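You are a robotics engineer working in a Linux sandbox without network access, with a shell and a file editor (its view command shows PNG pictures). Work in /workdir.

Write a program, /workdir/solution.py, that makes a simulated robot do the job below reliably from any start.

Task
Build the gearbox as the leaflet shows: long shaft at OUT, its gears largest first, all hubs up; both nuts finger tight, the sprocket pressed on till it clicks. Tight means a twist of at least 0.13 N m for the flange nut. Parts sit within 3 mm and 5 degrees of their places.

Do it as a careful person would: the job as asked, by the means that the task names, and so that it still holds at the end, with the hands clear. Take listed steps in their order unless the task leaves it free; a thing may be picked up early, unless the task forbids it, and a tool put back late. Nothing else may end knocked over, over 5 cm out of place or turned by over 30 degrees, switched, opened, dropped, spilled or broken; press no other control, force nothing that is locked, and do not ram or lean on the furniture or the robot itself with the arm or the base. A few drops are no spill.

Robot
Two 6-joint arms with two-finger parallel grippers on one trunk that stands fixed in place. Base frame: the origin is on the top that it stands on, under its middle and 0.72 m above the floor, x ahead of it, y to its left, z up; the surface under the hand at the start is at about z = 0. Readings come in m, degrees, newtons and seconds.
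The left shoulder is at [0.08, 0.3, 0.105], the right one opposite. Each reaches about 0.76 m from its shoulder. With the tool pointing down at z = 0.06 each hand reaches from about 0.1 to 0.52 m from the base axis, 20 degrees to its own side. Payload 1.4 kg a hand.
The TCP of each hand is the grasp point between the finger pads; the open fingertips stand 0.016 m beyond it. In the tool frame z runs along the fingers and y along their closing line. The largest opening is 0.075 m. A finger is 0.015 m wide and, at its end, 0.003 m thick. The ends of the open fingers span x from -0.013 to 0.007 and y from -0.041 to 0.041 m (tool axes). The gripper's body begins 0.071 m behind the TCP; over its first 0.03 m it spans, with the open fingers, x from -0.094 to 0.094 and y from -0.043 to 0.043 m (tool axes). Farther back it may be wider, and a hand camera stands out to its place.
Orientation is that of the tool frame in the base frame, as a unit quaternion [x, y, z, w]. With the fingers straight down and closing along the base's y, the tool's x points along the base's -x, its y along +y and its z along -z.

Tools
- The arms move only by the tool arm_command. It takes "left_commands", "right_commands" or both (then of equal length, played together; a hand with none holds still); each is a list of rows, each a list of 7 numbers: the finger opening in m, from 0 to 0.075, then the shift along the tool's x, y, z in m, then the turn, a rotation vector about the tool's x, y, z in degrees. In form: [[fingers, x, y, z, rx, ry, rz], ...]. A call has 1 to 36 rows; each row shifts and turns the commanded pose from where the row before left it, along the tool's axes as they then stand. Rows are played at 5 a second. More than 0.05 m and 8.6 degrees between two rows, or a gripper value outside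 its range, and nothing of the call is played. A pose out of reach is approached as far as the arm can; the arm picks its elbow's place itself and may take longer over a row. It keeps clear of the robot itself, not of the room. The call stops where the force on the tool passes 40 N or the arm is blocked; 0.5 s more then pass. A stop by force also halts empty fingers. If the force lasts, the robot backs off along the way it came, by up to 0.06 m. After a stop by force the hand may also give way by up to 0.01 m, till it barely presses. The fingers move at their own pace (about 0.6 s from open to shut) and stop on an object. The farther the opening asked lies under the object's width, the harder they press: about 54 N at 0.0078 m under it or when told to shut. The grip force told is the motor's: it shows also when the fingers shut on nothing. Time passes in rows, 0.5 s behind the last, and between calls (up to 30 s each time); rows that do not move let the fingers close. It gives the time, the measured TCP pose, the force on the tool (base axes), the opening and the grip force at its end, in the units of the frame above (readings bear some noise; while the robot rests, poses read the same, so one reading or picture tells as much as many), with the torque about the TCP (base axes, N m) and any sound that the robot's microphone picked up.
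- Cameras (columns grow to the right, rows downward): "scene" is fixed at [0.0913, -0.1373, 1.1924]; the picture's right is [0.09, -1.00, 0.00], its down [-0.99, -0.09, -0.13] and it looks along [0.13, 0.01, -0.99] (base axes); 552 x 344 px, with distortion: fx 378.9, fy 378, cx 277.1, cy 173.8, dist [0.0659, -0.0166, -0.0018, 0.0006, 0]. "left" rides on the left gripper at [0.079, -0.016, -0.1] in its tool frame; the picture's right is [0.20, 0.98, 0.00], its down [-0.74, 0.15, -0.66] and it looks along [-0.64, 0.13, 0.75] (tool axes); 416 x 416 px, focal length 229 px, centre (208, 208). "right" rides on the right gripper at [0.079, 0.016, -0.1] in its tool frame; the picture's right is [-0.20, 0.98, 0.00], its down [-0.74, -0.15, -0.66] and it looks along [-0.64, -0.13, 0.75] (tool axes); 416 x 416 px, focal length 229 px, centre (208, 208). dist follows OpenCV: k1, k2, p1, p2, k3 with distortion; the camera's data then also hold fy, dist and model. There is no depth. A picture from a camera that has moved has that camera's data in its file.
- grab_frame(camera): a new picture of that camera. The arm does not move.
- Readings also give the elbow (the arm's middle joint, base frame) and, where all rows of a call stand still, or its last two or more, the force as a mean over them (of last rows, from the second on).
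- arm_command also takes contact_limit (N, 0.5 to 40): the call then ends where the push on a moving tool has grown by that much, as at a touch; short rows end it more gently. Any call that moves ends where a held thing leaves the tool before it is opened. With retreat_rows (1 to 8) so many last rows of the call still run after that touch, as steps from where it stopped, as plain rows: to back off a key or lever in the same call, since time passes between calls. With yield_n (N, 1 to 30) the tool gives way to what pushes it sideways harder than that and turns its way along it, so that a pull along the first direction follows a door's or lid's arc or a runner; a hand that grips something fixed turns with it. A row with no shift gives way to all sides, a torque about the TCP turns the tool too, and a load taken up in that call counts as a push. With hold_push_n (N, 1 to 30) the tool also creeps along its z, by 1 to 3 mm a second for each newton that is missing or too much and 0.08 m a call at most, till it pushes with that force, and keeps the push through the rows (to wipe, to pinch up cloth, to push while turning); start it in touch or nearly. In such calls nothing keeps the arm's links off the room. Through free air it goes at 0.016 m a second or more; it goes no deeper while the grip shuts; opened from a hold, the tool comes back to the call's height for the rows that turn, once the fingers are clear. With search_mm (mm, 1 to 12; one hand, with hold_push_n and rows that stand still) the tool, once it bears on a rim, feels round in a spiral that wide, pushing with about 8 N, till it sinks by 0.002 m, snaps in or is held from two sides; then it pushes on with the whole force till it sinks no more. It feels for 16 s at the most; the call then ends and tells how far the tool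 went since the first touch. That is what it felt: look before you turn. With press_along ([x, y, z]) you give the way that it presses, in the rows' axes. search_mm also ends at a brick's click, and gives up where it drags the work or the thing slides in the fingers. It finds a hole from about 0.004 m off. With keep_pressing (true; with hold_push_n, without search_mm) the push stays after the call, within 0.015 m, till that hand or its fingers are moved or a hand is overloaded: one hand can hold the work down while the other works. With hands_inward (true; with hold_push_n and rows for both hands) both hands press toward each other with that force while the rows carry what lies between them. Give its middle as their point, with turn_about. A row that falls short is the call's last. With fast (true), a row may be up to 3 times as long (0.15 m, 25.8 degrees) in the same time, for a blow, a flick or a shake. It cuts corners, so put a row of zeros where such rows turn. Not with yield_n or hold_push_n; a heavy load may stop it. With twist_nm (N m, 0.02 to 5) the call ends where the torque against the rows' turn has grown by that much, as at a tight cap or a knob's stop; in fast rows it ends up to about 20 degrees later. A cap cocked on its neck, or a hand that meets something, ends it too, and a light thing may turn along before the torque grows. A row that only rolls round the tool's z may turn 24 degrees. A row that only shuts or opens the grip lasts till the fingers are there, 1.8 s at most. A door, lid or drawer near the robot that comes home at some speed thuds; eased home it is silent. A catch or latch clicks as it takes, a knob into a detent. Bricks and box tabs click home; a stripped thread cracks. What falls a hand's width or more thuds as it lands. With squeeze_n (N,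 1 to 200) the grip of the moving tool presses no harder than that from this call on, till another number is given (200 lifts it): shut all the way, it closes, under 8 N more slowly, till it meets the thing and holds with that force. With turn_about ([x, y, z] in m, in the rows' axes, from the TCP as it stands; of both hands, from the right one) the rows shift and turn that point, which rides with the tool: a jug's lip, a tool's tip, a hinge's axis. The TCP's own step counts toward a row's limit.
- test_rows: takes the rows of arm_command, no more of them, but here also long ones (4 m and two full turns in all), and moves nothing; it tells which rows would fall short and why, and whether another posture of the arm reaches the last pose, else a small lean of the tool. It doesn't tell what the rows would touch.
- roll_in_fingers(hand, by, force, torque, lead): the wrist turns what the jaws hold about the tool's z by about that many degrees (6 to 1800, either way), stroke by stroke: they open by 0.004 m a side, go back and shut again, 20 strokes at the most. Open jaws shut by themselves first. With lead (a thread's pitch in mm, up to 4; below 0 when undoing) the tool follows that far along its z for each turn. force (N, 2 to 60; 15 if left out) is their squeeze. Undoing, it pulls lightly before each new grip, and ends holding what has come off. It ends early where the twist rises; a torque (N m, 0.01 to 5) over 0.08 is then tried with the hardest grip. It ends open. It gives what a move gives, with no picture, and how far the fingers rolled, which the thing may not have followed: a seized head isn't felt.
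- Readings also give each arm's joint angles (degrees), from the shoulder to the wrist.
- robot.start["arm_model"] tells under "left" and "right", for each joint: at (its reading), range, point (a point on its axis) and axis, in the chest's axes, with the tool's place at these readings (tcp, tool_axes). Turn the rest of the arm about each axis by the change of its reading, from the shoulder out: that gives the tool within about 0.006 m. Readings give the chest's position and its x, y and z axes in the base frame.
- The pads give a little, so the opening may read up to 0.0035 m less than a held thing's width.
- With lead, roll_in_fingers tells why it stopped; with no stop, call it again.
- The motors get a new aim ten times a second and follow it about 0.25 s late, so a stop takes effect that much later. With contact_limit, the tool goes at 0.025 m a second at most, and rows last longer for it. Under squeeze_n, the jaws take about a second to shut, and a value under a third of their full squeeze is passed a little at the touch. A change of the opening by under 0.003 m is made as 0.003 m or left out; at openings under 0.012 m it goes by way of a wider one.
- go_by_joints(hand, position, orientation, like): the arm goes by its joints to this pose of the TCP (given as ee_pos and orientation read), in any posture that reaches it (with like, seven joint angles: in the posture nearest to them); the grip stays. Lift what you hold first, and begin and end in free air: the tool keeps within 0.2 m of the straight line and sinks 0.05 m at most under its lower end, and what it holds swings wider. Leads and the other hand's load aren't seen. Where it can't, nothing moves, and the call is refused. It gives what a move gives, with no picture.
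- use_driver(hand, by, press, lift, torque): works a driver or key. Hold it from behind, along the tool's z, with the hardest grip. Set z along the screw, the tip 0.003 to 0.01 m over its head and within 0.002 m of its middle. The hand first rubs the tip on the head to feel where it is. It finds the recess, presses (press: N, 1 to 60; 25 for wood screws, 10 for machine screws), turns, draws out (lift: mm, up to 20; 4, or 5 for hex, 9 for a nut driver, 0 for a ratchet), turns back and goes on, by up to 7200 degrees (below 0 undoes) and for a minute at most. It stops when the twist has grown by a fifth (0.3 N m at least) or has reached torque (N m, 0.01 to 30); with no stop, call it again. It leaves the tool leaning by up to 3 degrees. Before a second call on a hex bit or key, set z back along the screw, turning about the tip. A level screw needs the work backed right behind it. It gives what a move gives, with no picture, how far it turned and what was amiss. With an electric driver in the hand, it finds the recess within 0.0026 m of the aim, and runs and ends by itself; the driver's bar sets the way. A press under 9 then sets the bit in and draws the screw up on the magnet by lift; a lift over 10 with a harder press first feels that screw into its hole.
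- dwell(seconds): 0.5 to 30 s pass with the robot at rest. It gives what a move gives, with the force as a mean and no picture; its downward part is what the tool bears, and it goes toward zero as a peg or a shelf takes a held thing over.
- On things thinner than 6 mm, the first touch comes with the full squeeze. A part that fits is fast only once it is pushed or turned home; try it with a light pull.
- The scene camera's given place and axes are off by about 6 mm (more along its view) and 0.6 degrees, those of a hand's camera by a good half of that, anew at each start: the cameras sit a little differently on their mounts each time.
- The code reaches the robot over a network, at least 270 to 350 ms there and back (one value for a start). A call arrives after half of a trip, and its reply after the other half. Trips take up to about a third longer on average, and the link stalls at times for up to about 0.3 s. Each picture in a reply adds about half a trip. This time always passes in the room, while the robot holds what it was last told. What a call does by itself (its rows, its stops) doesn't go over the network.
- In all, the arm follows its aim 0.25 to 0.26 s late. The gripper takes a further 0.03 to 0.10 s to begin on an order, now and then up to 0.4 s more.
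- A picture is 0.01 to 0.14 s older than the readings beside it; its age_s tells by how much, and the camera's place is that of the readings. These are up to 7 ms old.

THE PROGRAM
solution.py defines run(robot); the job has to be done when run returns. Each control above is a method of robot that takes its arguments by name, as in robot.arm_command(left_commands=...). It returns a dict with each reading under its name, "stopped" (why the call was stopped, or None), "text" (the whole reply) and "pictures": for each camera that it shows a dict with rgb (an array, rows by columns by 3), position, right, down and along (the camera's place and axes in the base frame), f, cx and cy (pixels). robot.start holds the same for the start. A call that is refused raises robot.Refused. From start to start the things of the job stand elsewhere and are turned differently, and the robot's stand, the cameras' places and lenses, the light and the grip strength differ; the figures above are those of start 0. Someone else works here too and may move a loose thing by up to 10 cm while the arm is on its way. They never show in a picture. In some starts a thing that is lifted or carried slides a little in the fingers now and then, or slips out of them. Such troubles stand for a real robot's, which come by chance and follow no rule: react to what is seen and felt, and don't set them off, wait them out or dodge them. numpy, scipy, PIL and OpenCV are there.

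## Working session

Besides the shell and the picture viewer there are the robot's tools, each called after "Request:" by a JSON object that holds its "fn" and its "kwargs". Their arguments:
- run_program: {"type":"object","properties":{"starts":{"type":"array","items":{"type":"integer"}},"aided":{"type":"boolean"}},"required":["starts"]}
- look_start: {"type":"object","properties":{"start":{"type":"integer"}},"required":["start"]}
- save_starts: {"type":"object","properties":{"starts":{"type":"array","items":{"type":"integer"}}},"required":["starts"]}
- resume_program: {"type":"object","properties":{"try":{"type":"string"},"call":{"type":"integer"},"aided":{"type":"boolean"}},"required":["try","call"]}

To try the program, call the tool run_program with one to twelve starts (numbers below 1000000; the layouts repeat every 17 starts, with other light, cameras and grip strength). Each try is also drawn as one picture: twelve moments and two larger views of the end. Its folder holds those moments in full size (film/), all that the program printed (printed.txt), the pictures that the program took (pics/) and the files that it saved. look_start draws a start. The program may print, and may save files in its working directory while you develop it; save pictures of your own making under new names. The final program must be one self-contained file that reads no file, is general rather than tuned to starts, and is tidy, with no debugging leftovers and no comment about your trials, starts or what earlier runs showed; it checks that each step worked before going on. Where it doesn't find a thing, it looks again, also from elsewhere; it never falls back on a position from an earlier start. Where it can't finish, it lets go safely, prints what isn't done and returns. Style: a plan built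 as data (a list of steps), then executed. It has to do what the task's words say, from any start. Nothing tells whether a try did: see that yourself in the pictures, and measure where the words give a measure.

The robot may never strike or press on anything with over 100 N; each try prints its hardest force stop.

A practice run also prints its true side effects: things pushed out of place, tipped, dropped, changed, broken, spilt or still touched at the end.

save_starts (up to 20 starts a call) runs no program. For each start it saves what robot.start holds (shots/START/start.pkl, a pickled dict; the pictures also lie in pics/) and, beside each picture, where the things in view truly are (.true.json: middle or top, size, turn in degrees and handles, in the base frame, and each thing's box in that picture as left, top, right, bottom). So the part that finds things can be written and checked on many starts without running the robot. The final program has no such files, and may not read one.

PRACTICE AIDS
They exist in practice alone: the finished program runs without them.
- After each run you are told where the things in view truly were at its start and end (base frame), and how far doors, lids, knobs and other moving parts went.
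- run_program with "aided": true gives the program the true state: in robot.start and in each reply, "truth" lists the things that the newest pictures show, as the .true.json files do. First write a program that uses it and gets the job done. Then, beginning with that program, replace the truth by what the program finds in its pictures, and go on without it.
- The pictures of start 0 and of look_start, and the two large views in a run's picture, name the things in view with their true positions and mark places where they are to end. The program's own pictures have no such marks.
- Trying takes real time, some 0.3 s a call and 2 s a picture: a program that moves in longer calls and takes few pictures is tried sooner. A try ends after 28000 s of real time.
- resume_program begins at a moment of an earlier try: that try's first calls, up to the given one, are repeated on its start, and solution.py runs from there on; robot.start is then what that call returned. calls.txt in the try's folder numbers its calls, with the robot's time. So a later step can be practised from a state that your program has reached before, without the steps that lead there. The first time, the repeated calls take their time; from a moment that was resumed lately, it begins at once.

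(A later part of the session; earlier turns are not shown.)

```bash
cd /workdir; cat src/c_vision.py src/d_belief.py
```

```text
# -------------------------------------------------------------------- vision

LAYER = 6 * MM
STRONG = 0.12
GLINT_TRUST = 0.03  # a bright line on a rounded edge wanders with the light


def sample(image, pixels):
    """Bilinear values of an image at an array of pixels with two leading axes."""
    return cv2.remap(image, (pixels - 0.5).astype(np.float32), None, cv2.INTER_LINEAR, borderMode=cv2.BORDER_REPLICATE)


def response(step, ridge, contrasts):
    """How well steps and ridges across edges answer the contrasts expected there."""
    return (step * contrasts[..., :3]).sum(-1) + ridge[..., 0] * contrasts[..., 3] + abs(step[..., 0]) * contrasts[..., 4]


def peaks_of(scores, apart, count):
    """The indices of the highest local maxima."""
    scores = np.float32(scores)
    peaks = np.argwhere((scores >= cv2.dilate(scores, np.ones((apart, apart), np.uint8))) & (scores != 0))
    return [tuple(peak) for peak in peaks[np.argsort(-scores[tuple(peaks.T)])[:count]]]


def hidden_by(points, eye, solids, shrink=0.8 * MM):
    """Which points lie behind one of the upright cylinders, seen from the eye."""
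    if not len(solids):
        return np.zeros(len(points), bool)
    sight = (eye - points)[:, None]
    rise = np.where(abs(sight[..., 2]) < 1e-6, 1e-6, sight[..., 2])
    ends = np.sort([(solids[:, 3] + shrink - points[:, 2:]) / rise, (solids[:, 4] - shrink - points[:, 2:]) / rise], axis=0)
    first, last = np.maximum(ends[0], 0), np.minimum(ends[1], 1)
    offset = solids[None, :, :2] - points[:, None, :2]
    nearest = np.clip((offset * sight[..., :2]).sum(-1) / ((sight[..., :2] ** 2).sum(-1) + 1e-12), first, np.maximum(first, last))
    return ((last > first) & (length(nearest[..., None] * sight[..., :2] - offset) < solids[:, 2] - shrink)).any(1)


class View:
    """A picture in logarithmic brightness and opponent colours, with the camera's pose."""

    def __init__(self, picture):
        axes = np.array([picture["right"], picture["down"], picture["along"]]).T
        self.told = frame(Rotation.from_matrix(axes).as_matrix(), picture["position"])
        self.pose = self.told
        self.focal = np.array([picture["f"], picture.get("fy", picture["f"])])
        self.centre = np.array([picture["cx"], picture["cy"]])
        self.distortion = picture.get("dist")
        red, green, blue = cv2.split(np.log(cv2.GaussianBlur(np.float32(picture["rgb"]), (0, 0), 0.7) + 12))
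        self.image = cv2.merge([(red + green + blue) / 3, red - green, blue - (red + green) / 2])
        self.free = np.ones(red.shape, np.float32)

    @property
    def eye(self):
        return self.pose[:3, 3]

    @property
    def aim(self):
        """About the middle of the bench that a hand's camera shows."""
        return self.eye + self.pose[:3, 2] * 0.6 * self.eye[2]

    def project(self, points):
        local = (points - self.eye) @ self.pose[:3, :3]
        flat = np.where(local[..., 2:] > 0.01, local[..., :2] / np.maximum(local[..., 2:], 0.01), 9.0)
        if self.distortion is not None:
            k1, k2, p1, p2, k3 = self.distortion
            x, y = np.moveaxis(np.clip(flat, -1.3, 1.3), -1, 0)
            square = x * x + y * y
            gain = 1 + square * (k1 + square * (k2 + square * k3))
            flat = np.stack([x * gain + 2 * p1 * x * y + p2 * (square + 2 * x * x),
                             y * gain + 2 * p2 * x * y + p1 * (square + 2 * y * y)], -1)
        return flat * self.focal + self.centre

    def inside(self, pixels, border=3):
        return ((pixels > border) & (pixels < np.array(self.free.shape[::-1]) - border)).all(-1)

    def shows(self, pixels):
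        return self.inside(pixels) & (sample(self.free, np.atleast_2d(pixels)[None] if pixels.ndim < 3 else pixels)
                                      .reshape(pixels.shape[:-1]) > 0.5)

    def colours(self, points):
        """The picture at those of the points that it shows."""
        pixels = self.project(points)
        return sample(self.image, pixels[None])[0][self.shows(pixels)]

    def paint_match(self, shape, pose):
        """From 0 to 1, how well a thing of that shape there would have the right hue."""
        height, radius, hue = shape.paint
        painted = circle(height * Z, radius, LIGHT)[:, :3]
        if shape.teeth:
            painted = painted[~hidden_by(painted, carry(inverse(pose), self.eye), np.array(shape.solids[:1]) * MM, -MM)]
        if len(painted) < 6:
            return 0.0
        own, bench = self.colours(carry(pose, painted)), self.colours(pose[:3, 3] * [1, 1, 0] + circle(0 * Z, 50, LIGHT)[:, :3])
        if len(own) < 6 or len(bench) < 10:
            return 0.0
        miss = np.median(own, 0)[1:] - np.median(bench, 0)[1:] - hue
        return np.exp(-(length(miss) / (0.2 + 0.35 * length(hue))) ** 4)

    def teeth_match(self, shape, pose):
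        """From 0 to 1, how clearly the picture shows a gear's number of teeth on its pitch circle."""
        angles = np.arange(4 * shape.teeth) * np.pi / 2 / shape.teeth
        height = TEETH_TALL - 1.5 if carry(inverse(pose), self.eye)[2] > 0 else 1.5
        circuit = np.c_[np.cos(angles), np.sin(angles), 0 * angles] * (1.25 * shape.teeth + 0.5) + height * Z
        pixels = self.project(carry(pose, circuit * MM))
        beats = sample(self.image, pixels[None])[0, :, 0].reshape(-1, 4) @ [1, 1j, -1, -1j] * self.shows(pixels).reshape(-1, 4).all(1)
        return np.clip(abs(sum(np.roll(beats, step) for step in range(4))).mean() / 0.4 - 0.4, 0, 1)

    def collar_match(self, pose):
        """From 0 to 1, how clearly the picture shows a shaft's collar standing out on both sides."""
        aside = np.cross(pose[:3, 2], self.eye - pose[:3, 3])
        spine = carry(pose, np.outer((SHAFT_PIN + COLLAR_TOP) / 2 + np.arange(-9, 10), MM * Z))
        pixels = self.project(spine + np.outer([-10.2 * MM, 10.2 * MM], aside / length(aside))[:, None])
        strips = sample(self.image, pixels) * [1, 2, 2]
        before, here, after = strips[:, :-10], strips[:, 5:-5], strips[:, 10:]
        bumps = (length(here - (before + after) / 2) - length(before - after) / 2) * self.shows(pixels).all(1)[:, None]
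        return np.clip(bumps / 0.3, 0, 1).mean(0).max()

    def posed(self, pose):
        view = copy.copy(self)
        view.pose = pose
        return view

    def coarser(self, shape, pose):
        """The view with pixels no finer than suits the rough outline of a fallen thing."""
        pixel = min(np.ptp(shape.rims, axis=0).max() / 28, 1.3 * MM)
        scale, view = min(length(shape.middle(pose) - self.eye) / self.focal[0] / pixel, 1), copy.copy(self)
        view.image, view.free = (cv2.resize(image, None, fx=scale, fy=scale, interpolation=cv2.INTER_AREA) for image in (self.image, self.free))
        view.focal, view.centre = self.focal * scale, self.centre * scale
        return view

    def hide_gripper(self, tool, width):
        """Blanks out the fingers and the gripper's body."""
        covered = np.zeros(self.free.shape, np.uint8)
        body = np.array(list(itertools.product((16, -60), (-70, 70), (-69, -80))))
        pieces = [body]
        for sign in (1, -1):
            corners = np.array(finger_lines(width / MM, sign))
            pieces += [corners[:, step:step + 2].reshape(-1, 3) for step in range(len(FINGER_Z) - 1)]
        for piece in pieces:
            cv2.fillConvexPoly(covered, cv2.convexHull(np.int32(self.project(carry(tool, piece * MM)))), 1)
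        self.free = np.float32(cv2.dilate(np.maximum.accumulate(covered * (np.arange(len(covered)) > 340)[:, None], 0).astype(np.uint8)
                                          | covered, np.ones((5, 5), np.uint8)) == 0)


@dataclass
class Match:
    """An outline laid on a picture: the twist that fits, its information, and how much of it was found."""
    twist: np.ndarray
    information: np.ndarray
    target: np.ndarray
    share: float
    count: int
    score: float


class Outline:
    """The edge points of a thing that a view should show, and the search for them."""

    def __init__(self, view, shape, pose, solids, masked=True):
        self.view, self.shape, self.pose, self.solids, self.masked = view, shape, pose, solids, masked

    def lay(self, twist):
        """Pixels, normals in the picture, their derivative by the twist, and contrasts."""
        view, pose = self.view, twisted(self.pose, twist)
        rows = self.shape.rows(carry(inverse(pose), view.eye))
        points = carry(pose, rows[:, :3])
        pixels = view.project(points)
        seen = (view.shows(pixels) if self.masked else view.inside(pixels)) & ~hidden_by(points, view.eye, self.solids, -0.7 * MM)
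        rows, points, pixels = rows[seen], points[seen], pixels[seen]
        by_shift = np.stack([view.project(points + 1e-5 * axis) - pixels for axis in (X, Y, Z)], -1) / 1e-5
        along, outward = (np.einsum("nij,nj->ni", by_shift, rows[:, part] @ pose[:3, :3].T) for part in (slice(3, 6), slice(6, 9)))
        normals = along[:, ::-1] * [1, -1] / (length(along)[:, None] + 1e-9)
        normals *= np.sign((normals * outward).sum(1))[:, None]
        derivative = np.concatenate([np.cross((points - pose[:3, 3])[:, None], by_shift), by_shift], -1)
        return pixels, normals, derivative, rows[:, 9:]

    def leeway(self, derivative, spread):
        """The covariance of the outline's slide in the picture, and the likeliest twist for a slide."""
        mean = derivative.mean(0)
        scatter = mean @ spread @ mean.T
        return scatter + np.eye(2), spread @ mean.T @ np.linalg.inv(scatter + 0.01 * np.eye(2))

    def coarse(self, twist, spread, tries):
        """The best few twists from sliding the outline over the picture."""
        pixels, normals, derivative, contrasts = self.lay(twist)
        if len(pixels) < 8:
            return []
        scatter, gain = self.leeway(derivative, spread)
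        if np.trace(scatter) < 4.5:
            return [twist]
        reach = np.minimum(3.5 * np.sqrt(np.diag(scatter)), 60)
        slides = np.stack(np.meshgrid(*(np.arange(-half, half + 1, 1.5) for half in reach)), -1)
        pick = slice(None, None, 1 + len(pixels) // 160)
        spots, normals, contrasts = slides.reshape(-1, 1, 2) + pixels[pick], normals[pick], contrasts[pick]
        inner, middle, outer = (sample(self.view.image, spots + step * normals) for step in (-2, 0, 2))
        answer = response(inner - outer, middle - (inner + outer) / 2, contrasts)
        found = (np.tanh(answer / (2 * STRONG)) * self.view.inside(spots)).mean(1).reshape(slides.shape[:2])
        found = found - 0.01 * np.einsum("abi,ij,abj->ab", slides, np.linalg.inv(scatter), slides)
        return [twist + gain @ slides[peak] for peak in peaks_of(found, 5, tries)]

    def measure(self, pixels, normals, contrasts, reach):
        """How far along its normal each point's edge lies, and how clear that edge is."""
        steps = np.arange(-reach - 2, reach + 2.1, 0.5)
        spots = pixels[:, None] + steps[:, None] * normals[:, None]
        tangents = normals[:, None, ::-1] * [1, -1]
        profile = sum(sample(self.view.image, spots + step * tangents) for step in (-0.8, 0, 0.8)) / 3
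        answer = response(profile[:, 3:-5] - profile[:, 5:-3], profile[:, 4:-4] - (profile[:, :-8] + profile[:, 8:]) / 2, contrasts[:, None])
        steps = steps[4:-4]
        before, here, after = answer[:, :-2], answer[:, 1:-1], answer[:, 2:]
        merit = np.where((here >= before) & (here >= after), here, 0) * np.exp(-0.5 * (steps[1:-1] / reach) ** 2)
        best = (np.arange(len(pixels)), merit.argmax(1))
        offsets = steps[1:-1][best[1]] + 0.25 * (before - after)[best] / np.minimum((before - 2 * here + after)[best], -1e-6)
        clear = np.where(merit[best] > 0.2 * STRONG, np.minimum(here[best] / STRONG, 1), 0)
        return np.where(clear > 0, offsets, 0), clear

    def refine(self, twist, spread, reaches):
        for reach in reaches:
            pixels, normals, derivative, contrasts = self.lay(twist)
            if len(pixels) < 8:
                return None
            offsets, clear = self.measure(pixels, normals, contrasts, reach)
            slope = np.einsum("ni,nij->nj", normals, derivative)
            wanted, misses, glint = offsets + slope @ twist, offsets, contrasts[:, 3] > 0
            trust = np.where(glint & (reach < 3), GLINT_TRUST, 1)
            for scale in (reach, reach / 2, reach / 4):
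                weights = trust * clear / (1 + (misses / scale) ** 2) / 0.6 ** 2
                information, target = slope.T @ (weights[:, None] * slope), slope.T @ (weights * wanted)
                pull = np.linalg.solve(np.eye(6) + information @ spread, target)
                twist = spread @ pull
                misses = wanted - slope @ twist
        found = (np.minimum(2 * clear, 1) * np.exp(-0.5 * (misses / np.where(glint, 1.2, 0.7)) ** 2)).sum()
        return Match(twist, information, target, found / len(pixels), len(pixels), found / (len(pixels) + 10) - 0.004 * pull @ twist)

    def match(self, spread, tries=3):
        """The best fit, given the covariance of the thing's twist against the camera."""
        axis, period = self.pose[:3, 2], self.shape.period
        doubt = np.sqrt(max(axis @ spread[:3, :3] @ axis, 0))
        step = 4 * DEG if period >= np.pi else period / 5
        yaws = np.arange(-2, 3) * step if period and doubt > 0.6 * step else [0.0]
        starts = [twist for yaw in yaws for twist in self.coarse(np.r_[yaw * axis, 0, 0, 0], spread, tries if len(yaws) == 1 else 1)]
        best = self.best_of(starts, spread, (4, 3, 2.5, 2, 1.5, 1.5))
        if best and 14 <= best.count < 120 and best.share < 0.85:
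            scatter, gain = self.leeway(self.lay(best.twist)[2], spread)
            nudges = [2.5 * level(angle)[:2] for angle in np.arange(6) * 60 * DEG]
            starts = [best.twist + gain @ nudge for nudge in nudges if nudge @ np.linalg.solve(scatter - 0.99 * np.eye(2), nudge) < 16]
            best = self.best_of(starts, spread, (2, 1.5, 1.5, 1.5), best)
        return best

    def best_of(self, starts, spread, reaches, *known):
        matches = [*known, *(self.refine(twist, spread, reaches) for twist in starts)]
        return max((match for match in matches if match), key=lambda match: match.score, default=None)


class Overhead:
    """A view laid out on level planes, on which the marks of a shape vote for its place."""

    def __init__(self, view, middle, half, cell):
        self.view, self.cell, self.planes, self.answers = view, cell, {}, {}
        steps = np.arange(-half, half, cell)
        self.grid = np.stack(np.meshgrid(middle[0] + steps, middle[1] + steps, [0.0]), -1)[:, :, 0]

    def slid(self, plane, shift):
        """At each cell, the plane's value that far from it."""
        matrix = np.c_[np.eye(2), -shift[:2] / self.cell]
        return cv2.warpAffine(plane, matrix, plane.shape[1::-1], borderMode=cv2.BORDER_REPLICATE)

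    def answer(self, height, step, gap, *contrast):
        """How well each cell answers one kind of mark; step is its direction in sixteenths of a turn."""
        if height not in self.planes:
            pixels = self.view.project(self.grid + height * Z)
            self.planes[height] = sample(self.view.image, pixels), np.float32(self.view.shows(pixels))
        plane, shown = self.planes[height]
        inner, outer = (self.slid(plane, sign * gap * level(step * np.pi / 8)) for sign in (-1, 1))
        return shown * np.tanh(response(inner - outer, plane - (inner + outer) / 2, np.float32(contrast)) / (2 * STRONG))

    def overlap(self, place):
        """The cells that lie that far from others, and those others."""
        size, steps = len(self.grid), (round(place[1] / self.cell), round(place[0] / self.cell))
        return (tuple(slice(max(sign * step, 0), max(size + min(sign * step, 0), 0)) for step in steps) for sign in (1, -1))

    def votes(self, marks, pose):
        places, normals = carry(pose, marks[:, :3]), marks[:, 6:9] @ pose[:3, :3].T
        kinds = np.c_[places[:, 2].round(3), np.round(heading(normals.T) / (np.pi / 8)) % 16, length(normals).round(4), marks[:, 9:]]
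        total = np.zeros(self.grid.shape[:2], np.float32)
        for place, kind in zip(places.tolist(), map(tuple, kinds.tolist())):
            if kind not in self.answers:
                self.answers[kind] = self.answer(*kind)
            source, sink = self.overlap(place)
            total[sink] += self.answers[kind][source]
        return total / len(marks)

    def marks_of(self, shape, pose):
        """Marks on level planes for what this view would show of a fallen shape in the grid's middle."""
        sight = self.view.eye - self.grid.mean((0, 1))
        rows = shape.rows(carry(inverse(pose), sight))
        rows = rows[np.linspace(0, len(rows) - 1, min(len(rows), 50)).astype(int)]
        places, tangents, outward = carry(pose, rows[:, :3]), rows[:, 3:6] @ pose[:3, :3].T, rows[:, 6:9] @ pose[:3, :3].T
        normals = np.cross(tangents, sight)
        normals *= np.sign((normals * outward).sum(1))[:, None] * [1, 1, 0]
        places += np.outer(np.round(places[:, 2] / LAYER) * LAYER - places[:, 2], sight / sight[2])
        return np.c_[places, tangents, 2.5 * MM * normals / (length(normals)[:, None] + 1e-9), rows[:, 9:]]

    def resting(self, tops, points):
        """How high a thing with these points must be lifted over each cell to clear the tops."""
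        lift = np.full(tops.shape, -points[:, 2].min(), np.float32)
        for point in points.tolist():
            source, sink = self.overlap(point)
            lift[sink] = np.maximum(lift[sink], tops[source] - point[2])
        return lift


def candidates(overheads, shape, count, yaws=None):
    """The best places for an upright shape on overheads that share a grid, as scores with poses."""
    grid = overheads[0].grid
    if yaws is None:
        yaws = np.arange(0, shape.period, 3 * DEG) if shape.period >= np.pi else [0.0]
    best, turned = np.zeros((2, len(grid), len(grid)), np.float32)
    for yaw in yaws:
        votes = np.mean([overhead.votes(shape.marks, upright(0, yaw)) for overhead in overheads], 0)
        best, turned = np.maximum(votes, best), np.where(votes > best, yaw, turned)
    return [(float(best[peak]), upright(grid[peak], turned[peak])) for peak in peaks_of(best, 9, count)]


def attitudes(shape):
    """Poses of a round part about its middle, with its axis in all directions that it could fall into."""
    pitches, step = (np.r_[0, 52:133:10], 4) if shape.slender else (np.arange(0, 181, 15), 15)
    for pitch in pitches * DEG:
        for yaw in np.linspace(0, 2 * np.pi, int(360 / step * np.sin(pitch)) + 1, endpoint=False):
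            axes = turn(yaw * Z) @ turn(pitch * Y)
            yield frame(axes, -axes[:, 2] * shape.tall / 2)


def fallen_candidates(overheads, shape, tops, supports, count):
    """The best poses for a part that lies any way up, given for each cell the least and the most height under it."""
    first, rims, found, chosen = overheads[0], shape.rims[::2], [], []
    for attitude in attitudes(shape):
        points = carry(attitude, rims)
        lowest = -points[:, 2].min()
        low, high = (first.resting(heights, points) - lowest for heights in (tops, supports))
        marks = [overhead.marks_of(shape, shifted(attitude, lowest * Z)) for overhead in overheads]
        for rise in np.arange(0, high.max() + LAYER / 2, LAYER):
            votes = sum(overhead.votes(own, upright(rise * Z)) for overhead, own in zip(overheads, marks)) / len(overheads)
            votes *= (rise > low - 4 * MM) & (rise < high + 4 * MM)
            found += [(votes[peak], shifted(attitude, first.grid[peak] + (lowest + rise) * Z)) for peak in peaks_of(votes * (votes > 0.3), 15, 3)]
    for vote, pose in sorted(found, key=lambda entry: -entry[0])[:3000]:
        alike = [other for _, other in chosen if length(shape.middle(other) - shape.middle(pose)) < 0.02]
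        if len(chosen) < count and len(alike) < 4 and all(other[:3, 2] @ pose[:3, 2] < 0.9 for other in alike):
            chosen.append((vote, pose))
    return chosen


def fit_fallen(views, shape, pose, solids):
    """Refines a fallen part's pose on several views; gives how much they look like it, and the pose."""
    lean = 3 if shape.slender else 8
    spread, noise = np.diag(sigmas_of(lean, lean, 2.5, 2) ** 2), np.diag(sigmas_of(0.5, 0.5, 1.5, 1.5) ** 2)
    for narrowing in (1, 4):
        matches = [Outline(view, shape, pose, solids).match(spread / narrowing + noise, 1) for view in views]
        information, target = np.linalg.inv(spread / narrowing), np.zeros(6)
        for match in filter(None, matches):
            damping = np.linalg.inv(np.eye(6) + match.information @ noise)
            information, target = information + damping @ match.information, target + damping @ match.target
        pose = grounded(shape, twisted(pose, np.linalg.solve(information, target)))
    return sum(match.score for match in filter(None, matches)) / len(views) * fallen_paint(views, shape, pose), pose


def fallen_paint(views, shape, pose):
    """From 0 to 1, how clearly the views show a gear's hub or teeth, a nut's brass, or a lying shaft's collar."""
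    if shape.teeth:
        return max(max(view.paint_match(shape, pose), view.teeth_match(shape, pose)) for view in views)
    if shape.slender and lean_of(pose) > 30 * DEG:
        return min(0.45 + 1.5 * np.mean([view.collar_match(pose) for view in views]), 1)
    return max(view.paint_match(shape, pose) for view in views) if shape.fallen is FALLEN_NUT else 1.0


def bedded(shape, pose):
    """The pose in which a round part rests on the bare bench, if this one is near to it; else None."""
    _, _, radii, feet, tops = np.transpose(shape.solids) * MM
    centre = np.average((feet + tops) / 2, weights=radii ** 2 * (tops - feet))
    pitches = lean_of(pose) + np.linspace(-1, 1, 41) * (7 if shape.slender else 12) * DEG
    energy = (np.outer(abs(np.sin(pitches)), np.tile(radii, 2)) + np.outer(np.cos(pitches), centre - np.r_[feet, tops])).max(1)
    for index in np.flatnonzero((energy[1:-1] < energy[:-2]) & (energy[1:-1] <= energy[2:])) + 1:
        rest = frame(turn(heading(pose[:3, 2]) * Z) @ turn(pitches[index] * Y))
        rest = shifted(rest, (shape.middle(pose) - shape.middle(rest)) * [1, 1, 0] + (energy[index] - centre * rest[2, 2]) * Z)
        if length(shape.middle(rest) - shape.middle(pose)) < 6.5 * MM:
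            return rest
    return None


def grounded(shape, pose):
    """The pose, raised if the thing would lie under the bench's top."""
    return shifted(pose, max(-carry(pose, shape.rims)[:, 2].min(), 0) * Z)


# -------------------------------------------------------------------- belief

class Belief:
    """The Kalman filter. Its members keep their own estimates and get a slot in the covariance."""

    SIZE = 216

    def __init__(self):
        self.spread = np.zeros((self.SIZE, self.SIZE))
        self.members = []

    def enrol(self, member, sigmas):
        first = self.members[-1].slot.stop if self.members else 0
        member.slot = slice(first, first + len(sigmas))
        self.members.append(member)
        self.reset(member, sigmas)

    def reset(self, member, sigmas):
        self.fade(member.slot, 0.0)
        self.loosen(member.slot, sigmas)

    def fade(self, slot, kept):
        self.spread[slot] *= np.reshape(kept, (-1, 1))
        self.spread[:, slot] *= kept

    def loosen(self, slot, sigmas):
        self.spread[slot, slot] += np.diag(np.square(sigmas))

    def update(self, slope, noise, information, target):
        """Takes in a measurement of slope @ state + noise, given in information form."""
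        shared = self.spread @ slope.T
        gain = shared @ np.linalg.inv(np.eye(len(slope)) + information @ (slope @ shared + noise))
        change = gain @ target
        self.spread -= gain @ information @ shared.T
        self.spread = (self.spread + self.spread.T) / 2
        for member in self.members:
            member.correct(change[member.slot])


def sigmas_of(lean, yaw, across, up):
    """Standard deviations of an upright thing's twist, from degrees and mm."""
    return np.array([lean * DEG, lean * DEG, yaw * DEG, across * MM, across * MM, up * MM])


class Body:
    """Something with an uncertain pose in its parent's frame; with no parent, in the base frame."""

    def __init__(self, belief, local, sigmas, parent=None):
        self.belief, self.local, self.parent = belief, local, parent
        belief.enrol(self, sigmas)

    @property
    def pose(self):
        return self.parent.pose @ self.local if self.parent else self.local

    @property
    def position(self):
        return self.pose[:3, 3]

    def correct(self, change):
        self.local = twisted(self.local, change)

    def slope(self):
        """The derivative of its twist in the base frame by the filter's state."""
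        if not self.parent:
            return np.eye(6, Belief.SIZE, self.slot.start)
        outer = self.parent.pose
        slope = lever(outer[:3, :3] @ self.local[:3, 3]) @ self.parent.slope()
        slope[:, self.slot] = both_parts(outer[:3, :3])
        return slope

    def slope_against(self, other):
        return self.slope() - lever(self.position - other.pose[:3, 3]) @ other.slope()

    def doubt_against(self, other):
        """The standard deviation of its level position as seen from the other."""
        slope = self.slope_against(other)[3:5]
        return np.sqrt(np.linalg.eigvalsh(slope @ self.belief.spread @ slope.T)[-1])

    def put(self, parent, local, sigmas):
        self.parent, self.local = parent, local
        self.belief.reset(self, sigmas)


class Thing(Body):
    def __init__(self, belief, kind):
        super().__init__(belief, np.eye(4), np.zeros(6))
        self.kind, self.shape = kind, SHAPES[kind]
        self.known = self.dropped = self.fallen = False

    def put(self, parent, local, sigmas):
        super().put(parent, local, sigmas)
        self.known = True

    @property
    def leaning(self):
        return lean_of(self.pose) > 20 * DEG

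    def solids(self):
        """Its cylinders in the base frame."""
        if self.leaning:
            points = carry(self.pose, self.shape.rims)
            return np.c_[points[:, :2], np.full(len(points), 3 * MM), points[:, 2] - 3 * MM, points[:, 2] + 3 * MM]
        solids = np.reshape(self.shape.solids, (-1, 5)) * MM
        middles = carry(self.pose, np.c_[solids[:, :2], solids[:, 3:].mean(1)])
        halves = (solids[:, 4] - solids[:, 3]) / 2
        return np.c_[middles[:, :2], solids[:, 2], middles[:, 2] - halves, middles[:, 2] + halves]


class Hand:
    """Where a tool truly is. Each joint errs by an offset, a give under load, a scale and a drift."""

    OFFSET = np.array([2.5, 2.5, 2.5, 2.5, 2.5, 2.5]) * DEG
    GIVE = np.array([0.0, 0.15, 0.3, 0.5, 0.5, 0.0]) * DEG
    SCALE = np.array([0.6, 0.6, 0.6, 0.6, 0.6, 0.6]) * DEG
    DRIFT = np.array([0.2, 0.15, 0.15, 0.25, 0.25, 0.25]) * DEG

    def __init__(self, belief, start, side):
        self.belief, self.side, self.linkage = belief, side, Linkage(start, side)
        self.errors = np.zeros((4, 6))
        belief.enrol(self, np.r_[self.OFFSET, self.GIVE, self.SCALE, self.DRIFT])
        self.home = self.joints = self.linkage.from_reading(start[side + "_joint angles"])
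        self.width = start[side + "_width"]
        picture = start["pictures"][side]
        sign = 1 if side == "left" else -1
        axes = np.array([[0.2029 * sign, 0.9792, 0], [-0.7382, 0.1530 * sign, -0.6570], [-0.6434, 0.1333 * sign, 0.7539]]).T
        self.mount = frame(Rotation.from_matrix(axes).as_matrix(), np.array([78.9, -16.45 * sign, -100.1]) * MM)
        self.camera = Body(belief, self.mount, np.repeat([0.25 * DEG, 3 * MM], 3), self)
        self.read(View(picture).told @ inverse(self.mount))

    def factors(self, joints):
        loads = self.linkage.loads(*self.linkage.forward(joints)[1:])
        return np.array([np.ones(6), loads, joints - self.home, np.ones(6)])

    def read(self, told):
        """Takes in the tool's pose as the motors tell it."""
        joints = self.linkage.solve(told)
        kept = np.exp(-abs(joints - self.joints) / (20 * DEG) - length(joints - self.joints) / (120 * DEG))
        drift = slice(self.slot.stop - 6, self.slot.stop)
        self.belief.fade(drift, kept)
        self.belief.loosen(drift, self.DRIFT * np.sqrt(1 - kept ** 2))
        self.errors[3] *= kept
        self.told, self.joints, self.now = told, joints, self.factors(joints)
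        self.correct(np.zeros(24))

    def correct(self, change):
        self.errors += change.reshape(4, 6)
        self.pose, spots, hinges = self.linkage.forward(self.joints + (self.errors * self.now).sum(0))
        self.by_joints = np.hstack([hinges, np.cross(hinges, spots[6] - spots[:6])]).T

    def slope(self):
        slope = np.zeros((6, Belief.SIZE))
        slope[:, self.slot] = np.tile(self.by_joints, 4) * self.now.ravel()
        return slope

    def joints_for(self, pose):
        """What the joints read when the tool truly has this pose."""
        joints = self.linkage.solve(pose)
        return joints - (self.errors * self.factors(joints - self.errors[0])).sum(0)
```

```bash
cd /workdir; cat src/e_arm.py src/f_room.py
```

```text
# ---------------------------------------------------------------------- arms

OPEN, NEAREST = 0.075, 0.17
PINCH, FINGERTIP = np.array([[1, 0, 10], [2, 0, 15]]) * MM
GUARDED_HAND = np.array([[-35, 0, -86, 80], [97, 0, -109, 20], [0, 0, -10, 30]]) * MM
TIP_BEYOND, TIP_HALF = 5 * MM, 6 * MM


def finger_balls():
    """Points on the faces of the shut finger at +y, in mm, with no radius."""
    balls = []
    for z in np.arange(15, -72, -5.0):
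        back, inner, outer = (np.interp(-z, -FINGER_Z, table) for table in (FINGER_BACK, FINGER_INNER, FINGER_OUTER))
        back = min(back, -2)
        balls += [(x, y, z, 0) for x in np.linspace(FINGER_FRONT, back, 2 + int((FINGER_FRONT - back) / 9)) for y in (inner, outer)]
        balls += [(FINGER_FRONT, y, z, 0) for y in np.arange(inner + 7, outer - 3, 7)]
    return np.array(balls)


def hull_balls(side, width):
    """Balls (x, y, z, radius) in the tool's frame that stand for fingers, body and camera."""
    finger = FINGER_BALLS + [0, width / MM / 2, 0, 0]
    half, sign = max(43, width / MM / 2 + 30) - 12, 1 if side == "left" else -1
    palm = [(x, y, -83, 12) for x in np.linspace(-82, 4, 8) for y in np.linspace(-half, half, 7)]
    body = [(-44, 0, z, 32) for z in (-110, -135, -160)]
    camera = [(85, -17 * sign, -106, 24)] + [(x, -8 * sign, -125, 14) for x in (0, 20, 40, 60)]
    return np.vstack([finger, finger * [1, -1, 1, 1], palm, body, camera]) * MM


FINGER_BALLS = finger_balls()


class Arm(Hand):
    """Moves one arm through poses that are given in the true frame."""

    MOST_ROWS = 36

    def __init__(self, robot, belief, side):
        super().__init__(belief, robot.start, side)
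        self.robot, self.reply = robot, robot.start
        self.opening, self.held, self.heard = OPEN, None, set()
        self.aim = self.told
        self.foot = self.linkage.base * [1, 1, 0]

    def note(self, reply):
        self.reply, self.width = reply, reply[self.side + "_width"]
        self.heard.update(sound for sound in ("snap", "click") if sound in str(reply.get("heard")))
        self.read(frame(Rotation.from_quat(reply[self.side + "_orientation"]).as_matrix(), reply[self.side + "_ee_pos"]))

    @property
    def force(self):
        return np.array(self.reply[self.side + "_contact_force"])

    def slack(self, pose):
        return self.linkage.slack(self.linkage.solve(pose) - self.errors[0])

    def still(self, count=1):
        return [[self.opening, 0, 0, 0, 0, 0, 0]] * count

    def rows(self, poses, step):
        """The rows that take the aim through these poses."""
        rows = []
        for pose in poses:
            goal = self.linkage.forward(self.joints_for(pose))[0]
            twist = twist_between(self.aim, goal)
            for following in between(self.aim, goal, int(max(length(twist[3:]) / step, length(twist[:3]) / (8.4 * DEG))) + 1):
                change = inverse(self.aim) @ following
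                rows.append([self.opening, *change[:3, 3].tolist(), *(turn_vector(change[:3, :3]) / DEG).tolist()])
                self.aim = following
        return rows

    def play(self, rows, **options):
        """Plays the rows; tells why they were cut short, if they were."""
        for first in range(0, len(rows), self.MOST_ROWS):
            self.note(self.robot.arm_command(**{self.side + "_commands": rows[first:first + self.MOST_ROWS]}, **options))
            stop = self.reply["stopped"] or next((key for key in self.reply if "out of reach" in key), None)
            if stop:
                self.aim = self.told
                return stop
        return None

    def follow(self, poses, step=0.045, rest=1):
        stop = self.play(self.rows(poses, step) + self.still(rest))
        if stop:
            raise Trouble(f"the {self.side} arm was stopped: {stop}")

    def miss(self, pose):
        """How far the tool is from a pose, with a degree counting as a millimetre."""
        twist = twist_between(self.pose, pose)
        return max(length(twist[3:]), length(twist[:3]) / DEG * MM)

    def learn_trail(self, gain):
        """Allows for the tool coming to rest off its aim."""
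        self.aim = twisted(self.aim, gain * twist_between(self.aim, self.told))

    def settle(self, pose, within=1.0 * MM, tries=4):
        """Brings the tool to a pose in free air. The joints stick and slip, so corrections are damped."""
        for _ in range(tries):
            if self.miss(pose) < within:
                break
            gap = twist_between(self.pose, pose)
            self.follow([twisted(pose, -gap * MM / length(gap[3:]) * 2), pose] if length(gap[3:]) > 6 * MM else [pose], 0.015)
            self.learn_trail(0.6)

    def set_opening(self, opening, **options):
        self.opening = float(np.clip(opening, 0, OPEN))
        self.play(self.still(3), **options)

    def lifted(self, pose, height):
        """The pose moved to that height, tilted outward and drawn in no more than the arm needs."""
        outward = level(heading(pose[:3, 3] - self.linkage.base))
        for cost in range(12):
            for drawn in range(cost // 2 + 1):
                axes = turn(np.cross(outward, Z) * 5 * DEG * (cost - 2 * drawn)) @ pose[:3, :3]
                moved = frame(axes, pose[:3, 3] * [1, 1, 0] + height * Z - 0.02 * drawn * outward)
                if self.slack(moved) > 2.5 * DEG:
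                    return moved
        return None

    def eased(self):
        """The present pose, with any joint that stands at its end taken back from it."""
        joints = np.clip(self.joints, self.linkage.limits[:, 0] + 4 * DEG, self.linkage.limits[:, 1] - 4 * DEG)
        return self.linkage.forward(joints + (self.errors * self.now).sum(0))[0] if self.slack(self.pose) < DEG else self.pose

    def drawn_in(self, pose, distance):
        outward = pose[:3, 3] * [1, 1, 0] - self.foot
        return shifted(pose, -np.clip(length(outward) - NEAREST, 0, distance) * level(heading(outward)))

    def balls(self, pose, hull):
        """The hull at a pose, with the wrist and the forearm, in the base frame."""
        spots = self.linkage.forward(self.linkage.solve(pose))[1]
        limbs = np.vstack([spots[4], np.linspace(spots[3], spots[2], 6)])
        return np.vstack([np.c_[carry(pose, hull[:, :3]), hull[:, 3]], np.c_[limbs, np.full(7, 0.045)]])

    def guarded(self, pose):
        """Balls round the hand, the forearm and, the last five, the upper arm; the robot keeps them clear of itself."""
        spots = self.linkage.forward(self.linkage.solve(pose))[1]
        limbs = np.vstack([spots[4], np.linspace(spots[3], spots[2], 5), np.linspace(spots[2], spots[1], 6)[1:]])
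        return np.vstack([np.c_[carry(pose, GUARDED_HAND[:, :3]), GUARDED_HAND[:, 3]], np.c_[limbs, np.full(len(limbs), 0.069)]])

    def poised(self, swing, reach, roll=0.0, tilt=0.0):
        """A pose above all that stands on the bench, or None."""
        return self.lifted(frame(tool_axes(swing + roll, tilt), self.foot + reach * level(swing)), 0.19)


# ---------------------------------------------------------------------- room

KINDS = ["housing", "rack", "leaflet", "long shaft", "short shaft", "bridge", "sprocket",
         "bearing", "bearing", "nut", "nut", *TEETH]
MAST = [[0, 0, 0.055, 0, 0.03], [0, 0, 0.048, 0, 0.11]] + [[0.025 - 0.36 * z, 0, 0.036, z - 0.03, z + 0.03] for z in np.arange(0.12, 0.6, 0.05)]
STAND = np.array([[0.06, 0.3, 0.06, 0, 0.16], [0.06, -0.3, 0.06, 0, 0.16], *MAST])
GUARDED_STAND = np.array([[0.06, 0.3, 0.04, 0.088], [0.06, -0.3, 0.04, 0.088]]
                         + [[min(0.025 - 0.36 * z, 0), 0, z, 0.036] for z in np.arange(0.03, 0.6, 0.04)])
LEAFLET_ZONE = 0.13
ON_TABLE = sigmas_of(0.3, 0, 4, 0.3)


def gaps(balls, solids):
    """The least distance between balls and upright cylinders."""
    low, high = balls[:, :2].min(0) - 0.08, balls[:, :2].max(0) + 0.08
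    near = ((solids[:, :2] + solids[:, 2:3] > low) & (solids[:, :2] - solids[:, 2:3] < high)).all(1)
    solids = np.float32(solids[near & (solids[:, 4] > (balls[:, 2] - balls[:, 3]).min() - 0.04)])
    if not len(solids):
        return 0.04
    x, y, z, radius = np.float32(balls[balls[:, 2] - balls[:, 3] < solids[:, 4].max() + 0.04]).T[..., None]
    across = np.hypot(x - solids[:, 0], y - solids[:, 1]) - solids[:, 2]
    up = np.maximum(solids[:, 3] - z, z - solids[:, 4])
    distance = np.hypot(np.maximum(across, 0), np.maximum(up, 0)) + np.minimum(np.maximum(across, up), 0)
    return float((distance - radius).min(initial=0.04))


def heights(points, solids, margin):
    """The top of the highest of these cylinders, widened by a margin, at each point."""
    tops = np.zeros(points.shape[:-1], np.float32)
    for x, y, radius, _, top in solids:
        tops[(length(points[..., :2] - [x, y]) < radius + margin) & (tops < top)] = top
    return tops


class Room:
    """The robot's picture of its workplace: what is where, and how to get about in it."""

    MATCH_NOISE = np.diag(sigmas_of(0.1, 0.1, 0.1, 0.1) ** 2)

    def __init__(self, robot):
        self.robot, self.belief = robot, Belief()
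        self.arms = [Arm(robot, self.belief, side) for side in SIDES]
        self.things = [Thing(self.belief, kind) for kind in KINDS]
        self.housing, self.rack, self.leaflet, *self.parts = self.things
        self.rests, self.idle = {}, {arm: GUARDED_STAND for arm in self.arms}
        self.view, self.seen = None, {}

    @property
    def arm(self):
        """The arm that stands nearer to the housing."""
        return min(self.arms, key=lambda arm: length(arm.foot - self.housing.position))

    @property
    def ahead(self):
        return heading(self.housing.pose[:3, 0])

    def other(self, arm):
        return self.arms[arm is self.arms[0]]

    def known(self, *but):
        return [thing for thing in self.things if thing.known and thing not in but]

    def named(self, kind):
        return next(thing for thing in self.things if thing.kind == kind)

    def solids(self, *but):
        return np.vstack([STAND] + [thing.solids() for thing in self.known(*but)])

    # ----- looking

    def weigh(self, slope, outline, least=0.45, window=None):
        """Matches an outline and, if enough of it is found, learns from it."""
        match = outline.match(slope @ self.belief.spread @ slope.T + self.MATCH_NOISE if window is None else np.diag(window ** 2))
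        if match is None or match.count < 14:
            return None
        if match.score > least * match.count / (match.count + 10) and match.share > least:
            self.belief.update(slope, self.MATCH_NOISE, match.information, match.target)
            return True
        return False

    def picture(self, arm):
        view = View(self.robot.grab_frame(camera=arm.side)["pictures"][arm.side])
        arm.read(view.told @ inverse(arm.mount))
        view.pose = arm.camera.pose
        if arm.width > 0.02 and not arm.held:
            slope = arm.slope() - lever(arm.pose[:3, 3] - arm.camera.position) @ arm.camera.slope()
            self.weigh(slope, Outline(view, Shape(finger_edges(arm.width / MM)), arm.pose, [], masked=False), 0.6)
            view.pose = arm.camera.pose
        view.hide_gripper(arm.pose, arm.width)
        return view

    def sight(self, arm, view, thing, window=None):
        """Whether the thing is where it is believed to be; None if the view can't tell."""
        view.pose = arm.camera.pose
        view, shape = (view.coarser(thing.shape, thing.pose), thing.shape.lying) if thing.leaning else (view, thing.shape)
        outline = Outline(view, shape, thing.pose, self.solids(thing))
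        return self.weigh(thing.slope_against(arm.camera), outline, window=window)

    def look(self, arm, *things):
        """Takes a picture and tells for each of these things whether it shows it."""
        self.view = self.picture(arm)
        others = [thing for thing in self.known(self.leaflet) if length(thing.position - arm.camera.position) < 0.38]
        self.seen = {thing: self.sight(arm, self.view, thing) for thing in dict.fromkeys([self.housing, *things, *others])}
        self.view.pose = arm.camera.pose
        return [self.seen[thing] for thing in things]

    # ----- getting about

    def leaflet_gaps(self, points):
        """Until the leaflet is found, all behind the housing counts as taken."""
        if not self.leaflet.known:
            return LEAFLET_ZONE - carry(inverse(self.housing.pose), points)[..., 0]
        x, y, z = np.moveaxis(carry(inverse(self.leaflet.pose), points), -1, 0)
        before = z * np.sin(LEAFLET_LEAN) - x * np.cos(LEAFLET_LEAN)
        return np.max([before, abs(y) - LEAFLET_HALF * MM, z - LEAFLET_TALL * MM, x - 0.2], 0)

    def wall_gaps(self, points):
        return BENCH_BACK * MM - carry(inverse(self.housing.pose), points)[..., 0]

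    def leeway(self, arm, pose):
        """About how far the robot is from stopping the arm for meeting the stand or the other arm at rest."""
        own, others = arm.guarded(pose)[:-5, None], self.idle[self.other(arm)]
        return (length(own[..., :3] - others[:, :3]) - own[..., 3] - others[:, 3]).min()

    def clearance(self, arm, pose, hull, solids):
        """How near the arm comes to anything at that pose; the fingers may touch the bench."""
        balls = arm.balls(pose, hull)
        middles, radii = balls[:, :3], balls[:, 3]
        return min(gaps(balls[:-3], solids), (middles[:, 2] - radii)[radii > 0.0115].min(), self.leeway(arm, pose) / 2 + 0.007,
                   (self.leaflet_gaps(middles) - radii).min() - 0.005, (self.wall_gaps(middles) - radii).min() - 0.025)

    def hull(self, arm):
        """The arm's hull with what it holds."""
        balls = hull_balls(arm.side, max(arm.opening, arm.width))
        if arm.held:
            rims = carry(arm.held.local, arm.held.shape.rims)
            balls = np.vstack([balls, np.c_[rims, np.zeros(len(rims))]])
        return balls

    def column(self, arm, pose, height):
        """Poses straight up from this one, or None if the arm doesn't get that high."""
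        count = int(np.ceil((height - pose[2, 3]) / 0.03))
        poses = [pose] + [arm.lifted(pose, z) for z in np.linspace(pose[2, 3], height, max(count, 0) + 1)[1:]]
        return None if any(pose is None for pose in poses) else poses

    def sweep(self, arm, first, second):
        """Poses between two others, with the joints moving evenly."""
        start, end = arm.linkage.solve(first), arm.linkage.solve(second)
        count = int(max(abs(end - start).max() / (7 * DEG), length(second[:3, 3] - first[:3, 3]) / 0.025)) + 1
        return [arm.linkage.forward(joints)[0] for joints in np.linspace(start, end, count + 1)[1:-1]]

    def route(self, arm, goal):
        """Up, across and down, as low as leaves room; drawn in toward the arm's foot if that is needed."""
        hull, solids = self.hull(arm), self.solids(arm.held)
        best, best_gap = None, -np.inf
        for drawn in (0, 0.05, 0.1, 0.2):
            for height in (0.07, 0.1, 0.13, 0.16, 0.19, 0.22, 0.25, 0.28):
                up, down = self.column(arm, arm.eased(), height), self.column(arm, goal, height)
                if up is None or down is None:
                    break
                inner = [arm.drawn_in(pose, drawn) for pose in (up[-1], down[-1])]
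                stops = [up[-1], *(pose for pose in inner if drawn and arm.slack(pose) > 2 * DEG), down[-1]]
                across = [pose for first, second in zip(stops, stops[1:]) for pose in self.sweep(arm, first, second) + [second]][:-1]
                gap = min((min(self.clearance(arm, pose, hull, solids), carry(pose, hull[:, :3])[:, 2].min() - 0.015)
                           for pose in across), default=1)
                if gap > best_gap:
                    best, best_gap = up[1:] + across + down[::-1], gap
                if gap > 0.022:
                    return best
            if best_gap > 0.012:
                break
        if best_gap < 0.004:
            raise Trouble(f"no free way for the {arm.side} arm")
        return best

    def travel(self, arm, goal):
        stop = arm.play(arm.rows(self.route(arm, goal), 0.045) + arm.still())
        if stop and "out of reach" not in stop:
            raise Trouble(f"the {arm.side} arm was stopped: {stop}")
        if stop:
            arm.follow([arm.eased()] + self.route(arm, goal))
        arm.learn_trail(0.9)
        arm.settle(goal, 5 * MM, 2)

    def choose_rest(self, arm):
        """A pose out to the arm's own side; an arm that stands near the wall is drawn in and stays short of it."""
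        side = np.sign(arm.foot[1])
        swing, reach = (side * 85 * DEG, 0.28) if self.wall_gaps(arm.foot) > 0.5 else (self.ahead - side * 50 * DEG, NEAREST)
        self.rests[arm] = arm.poised(swing, reach, tilt=20 * DEG)
        self.idle[arm] = np.vstack([GUARDED_STAND, arm.guarded(self.rests[arm])])

    def park(self, arm):
        if arm.miss(self.rests[arm]) > 0.03:
            self.travel(arm, self.rests[arm])
```

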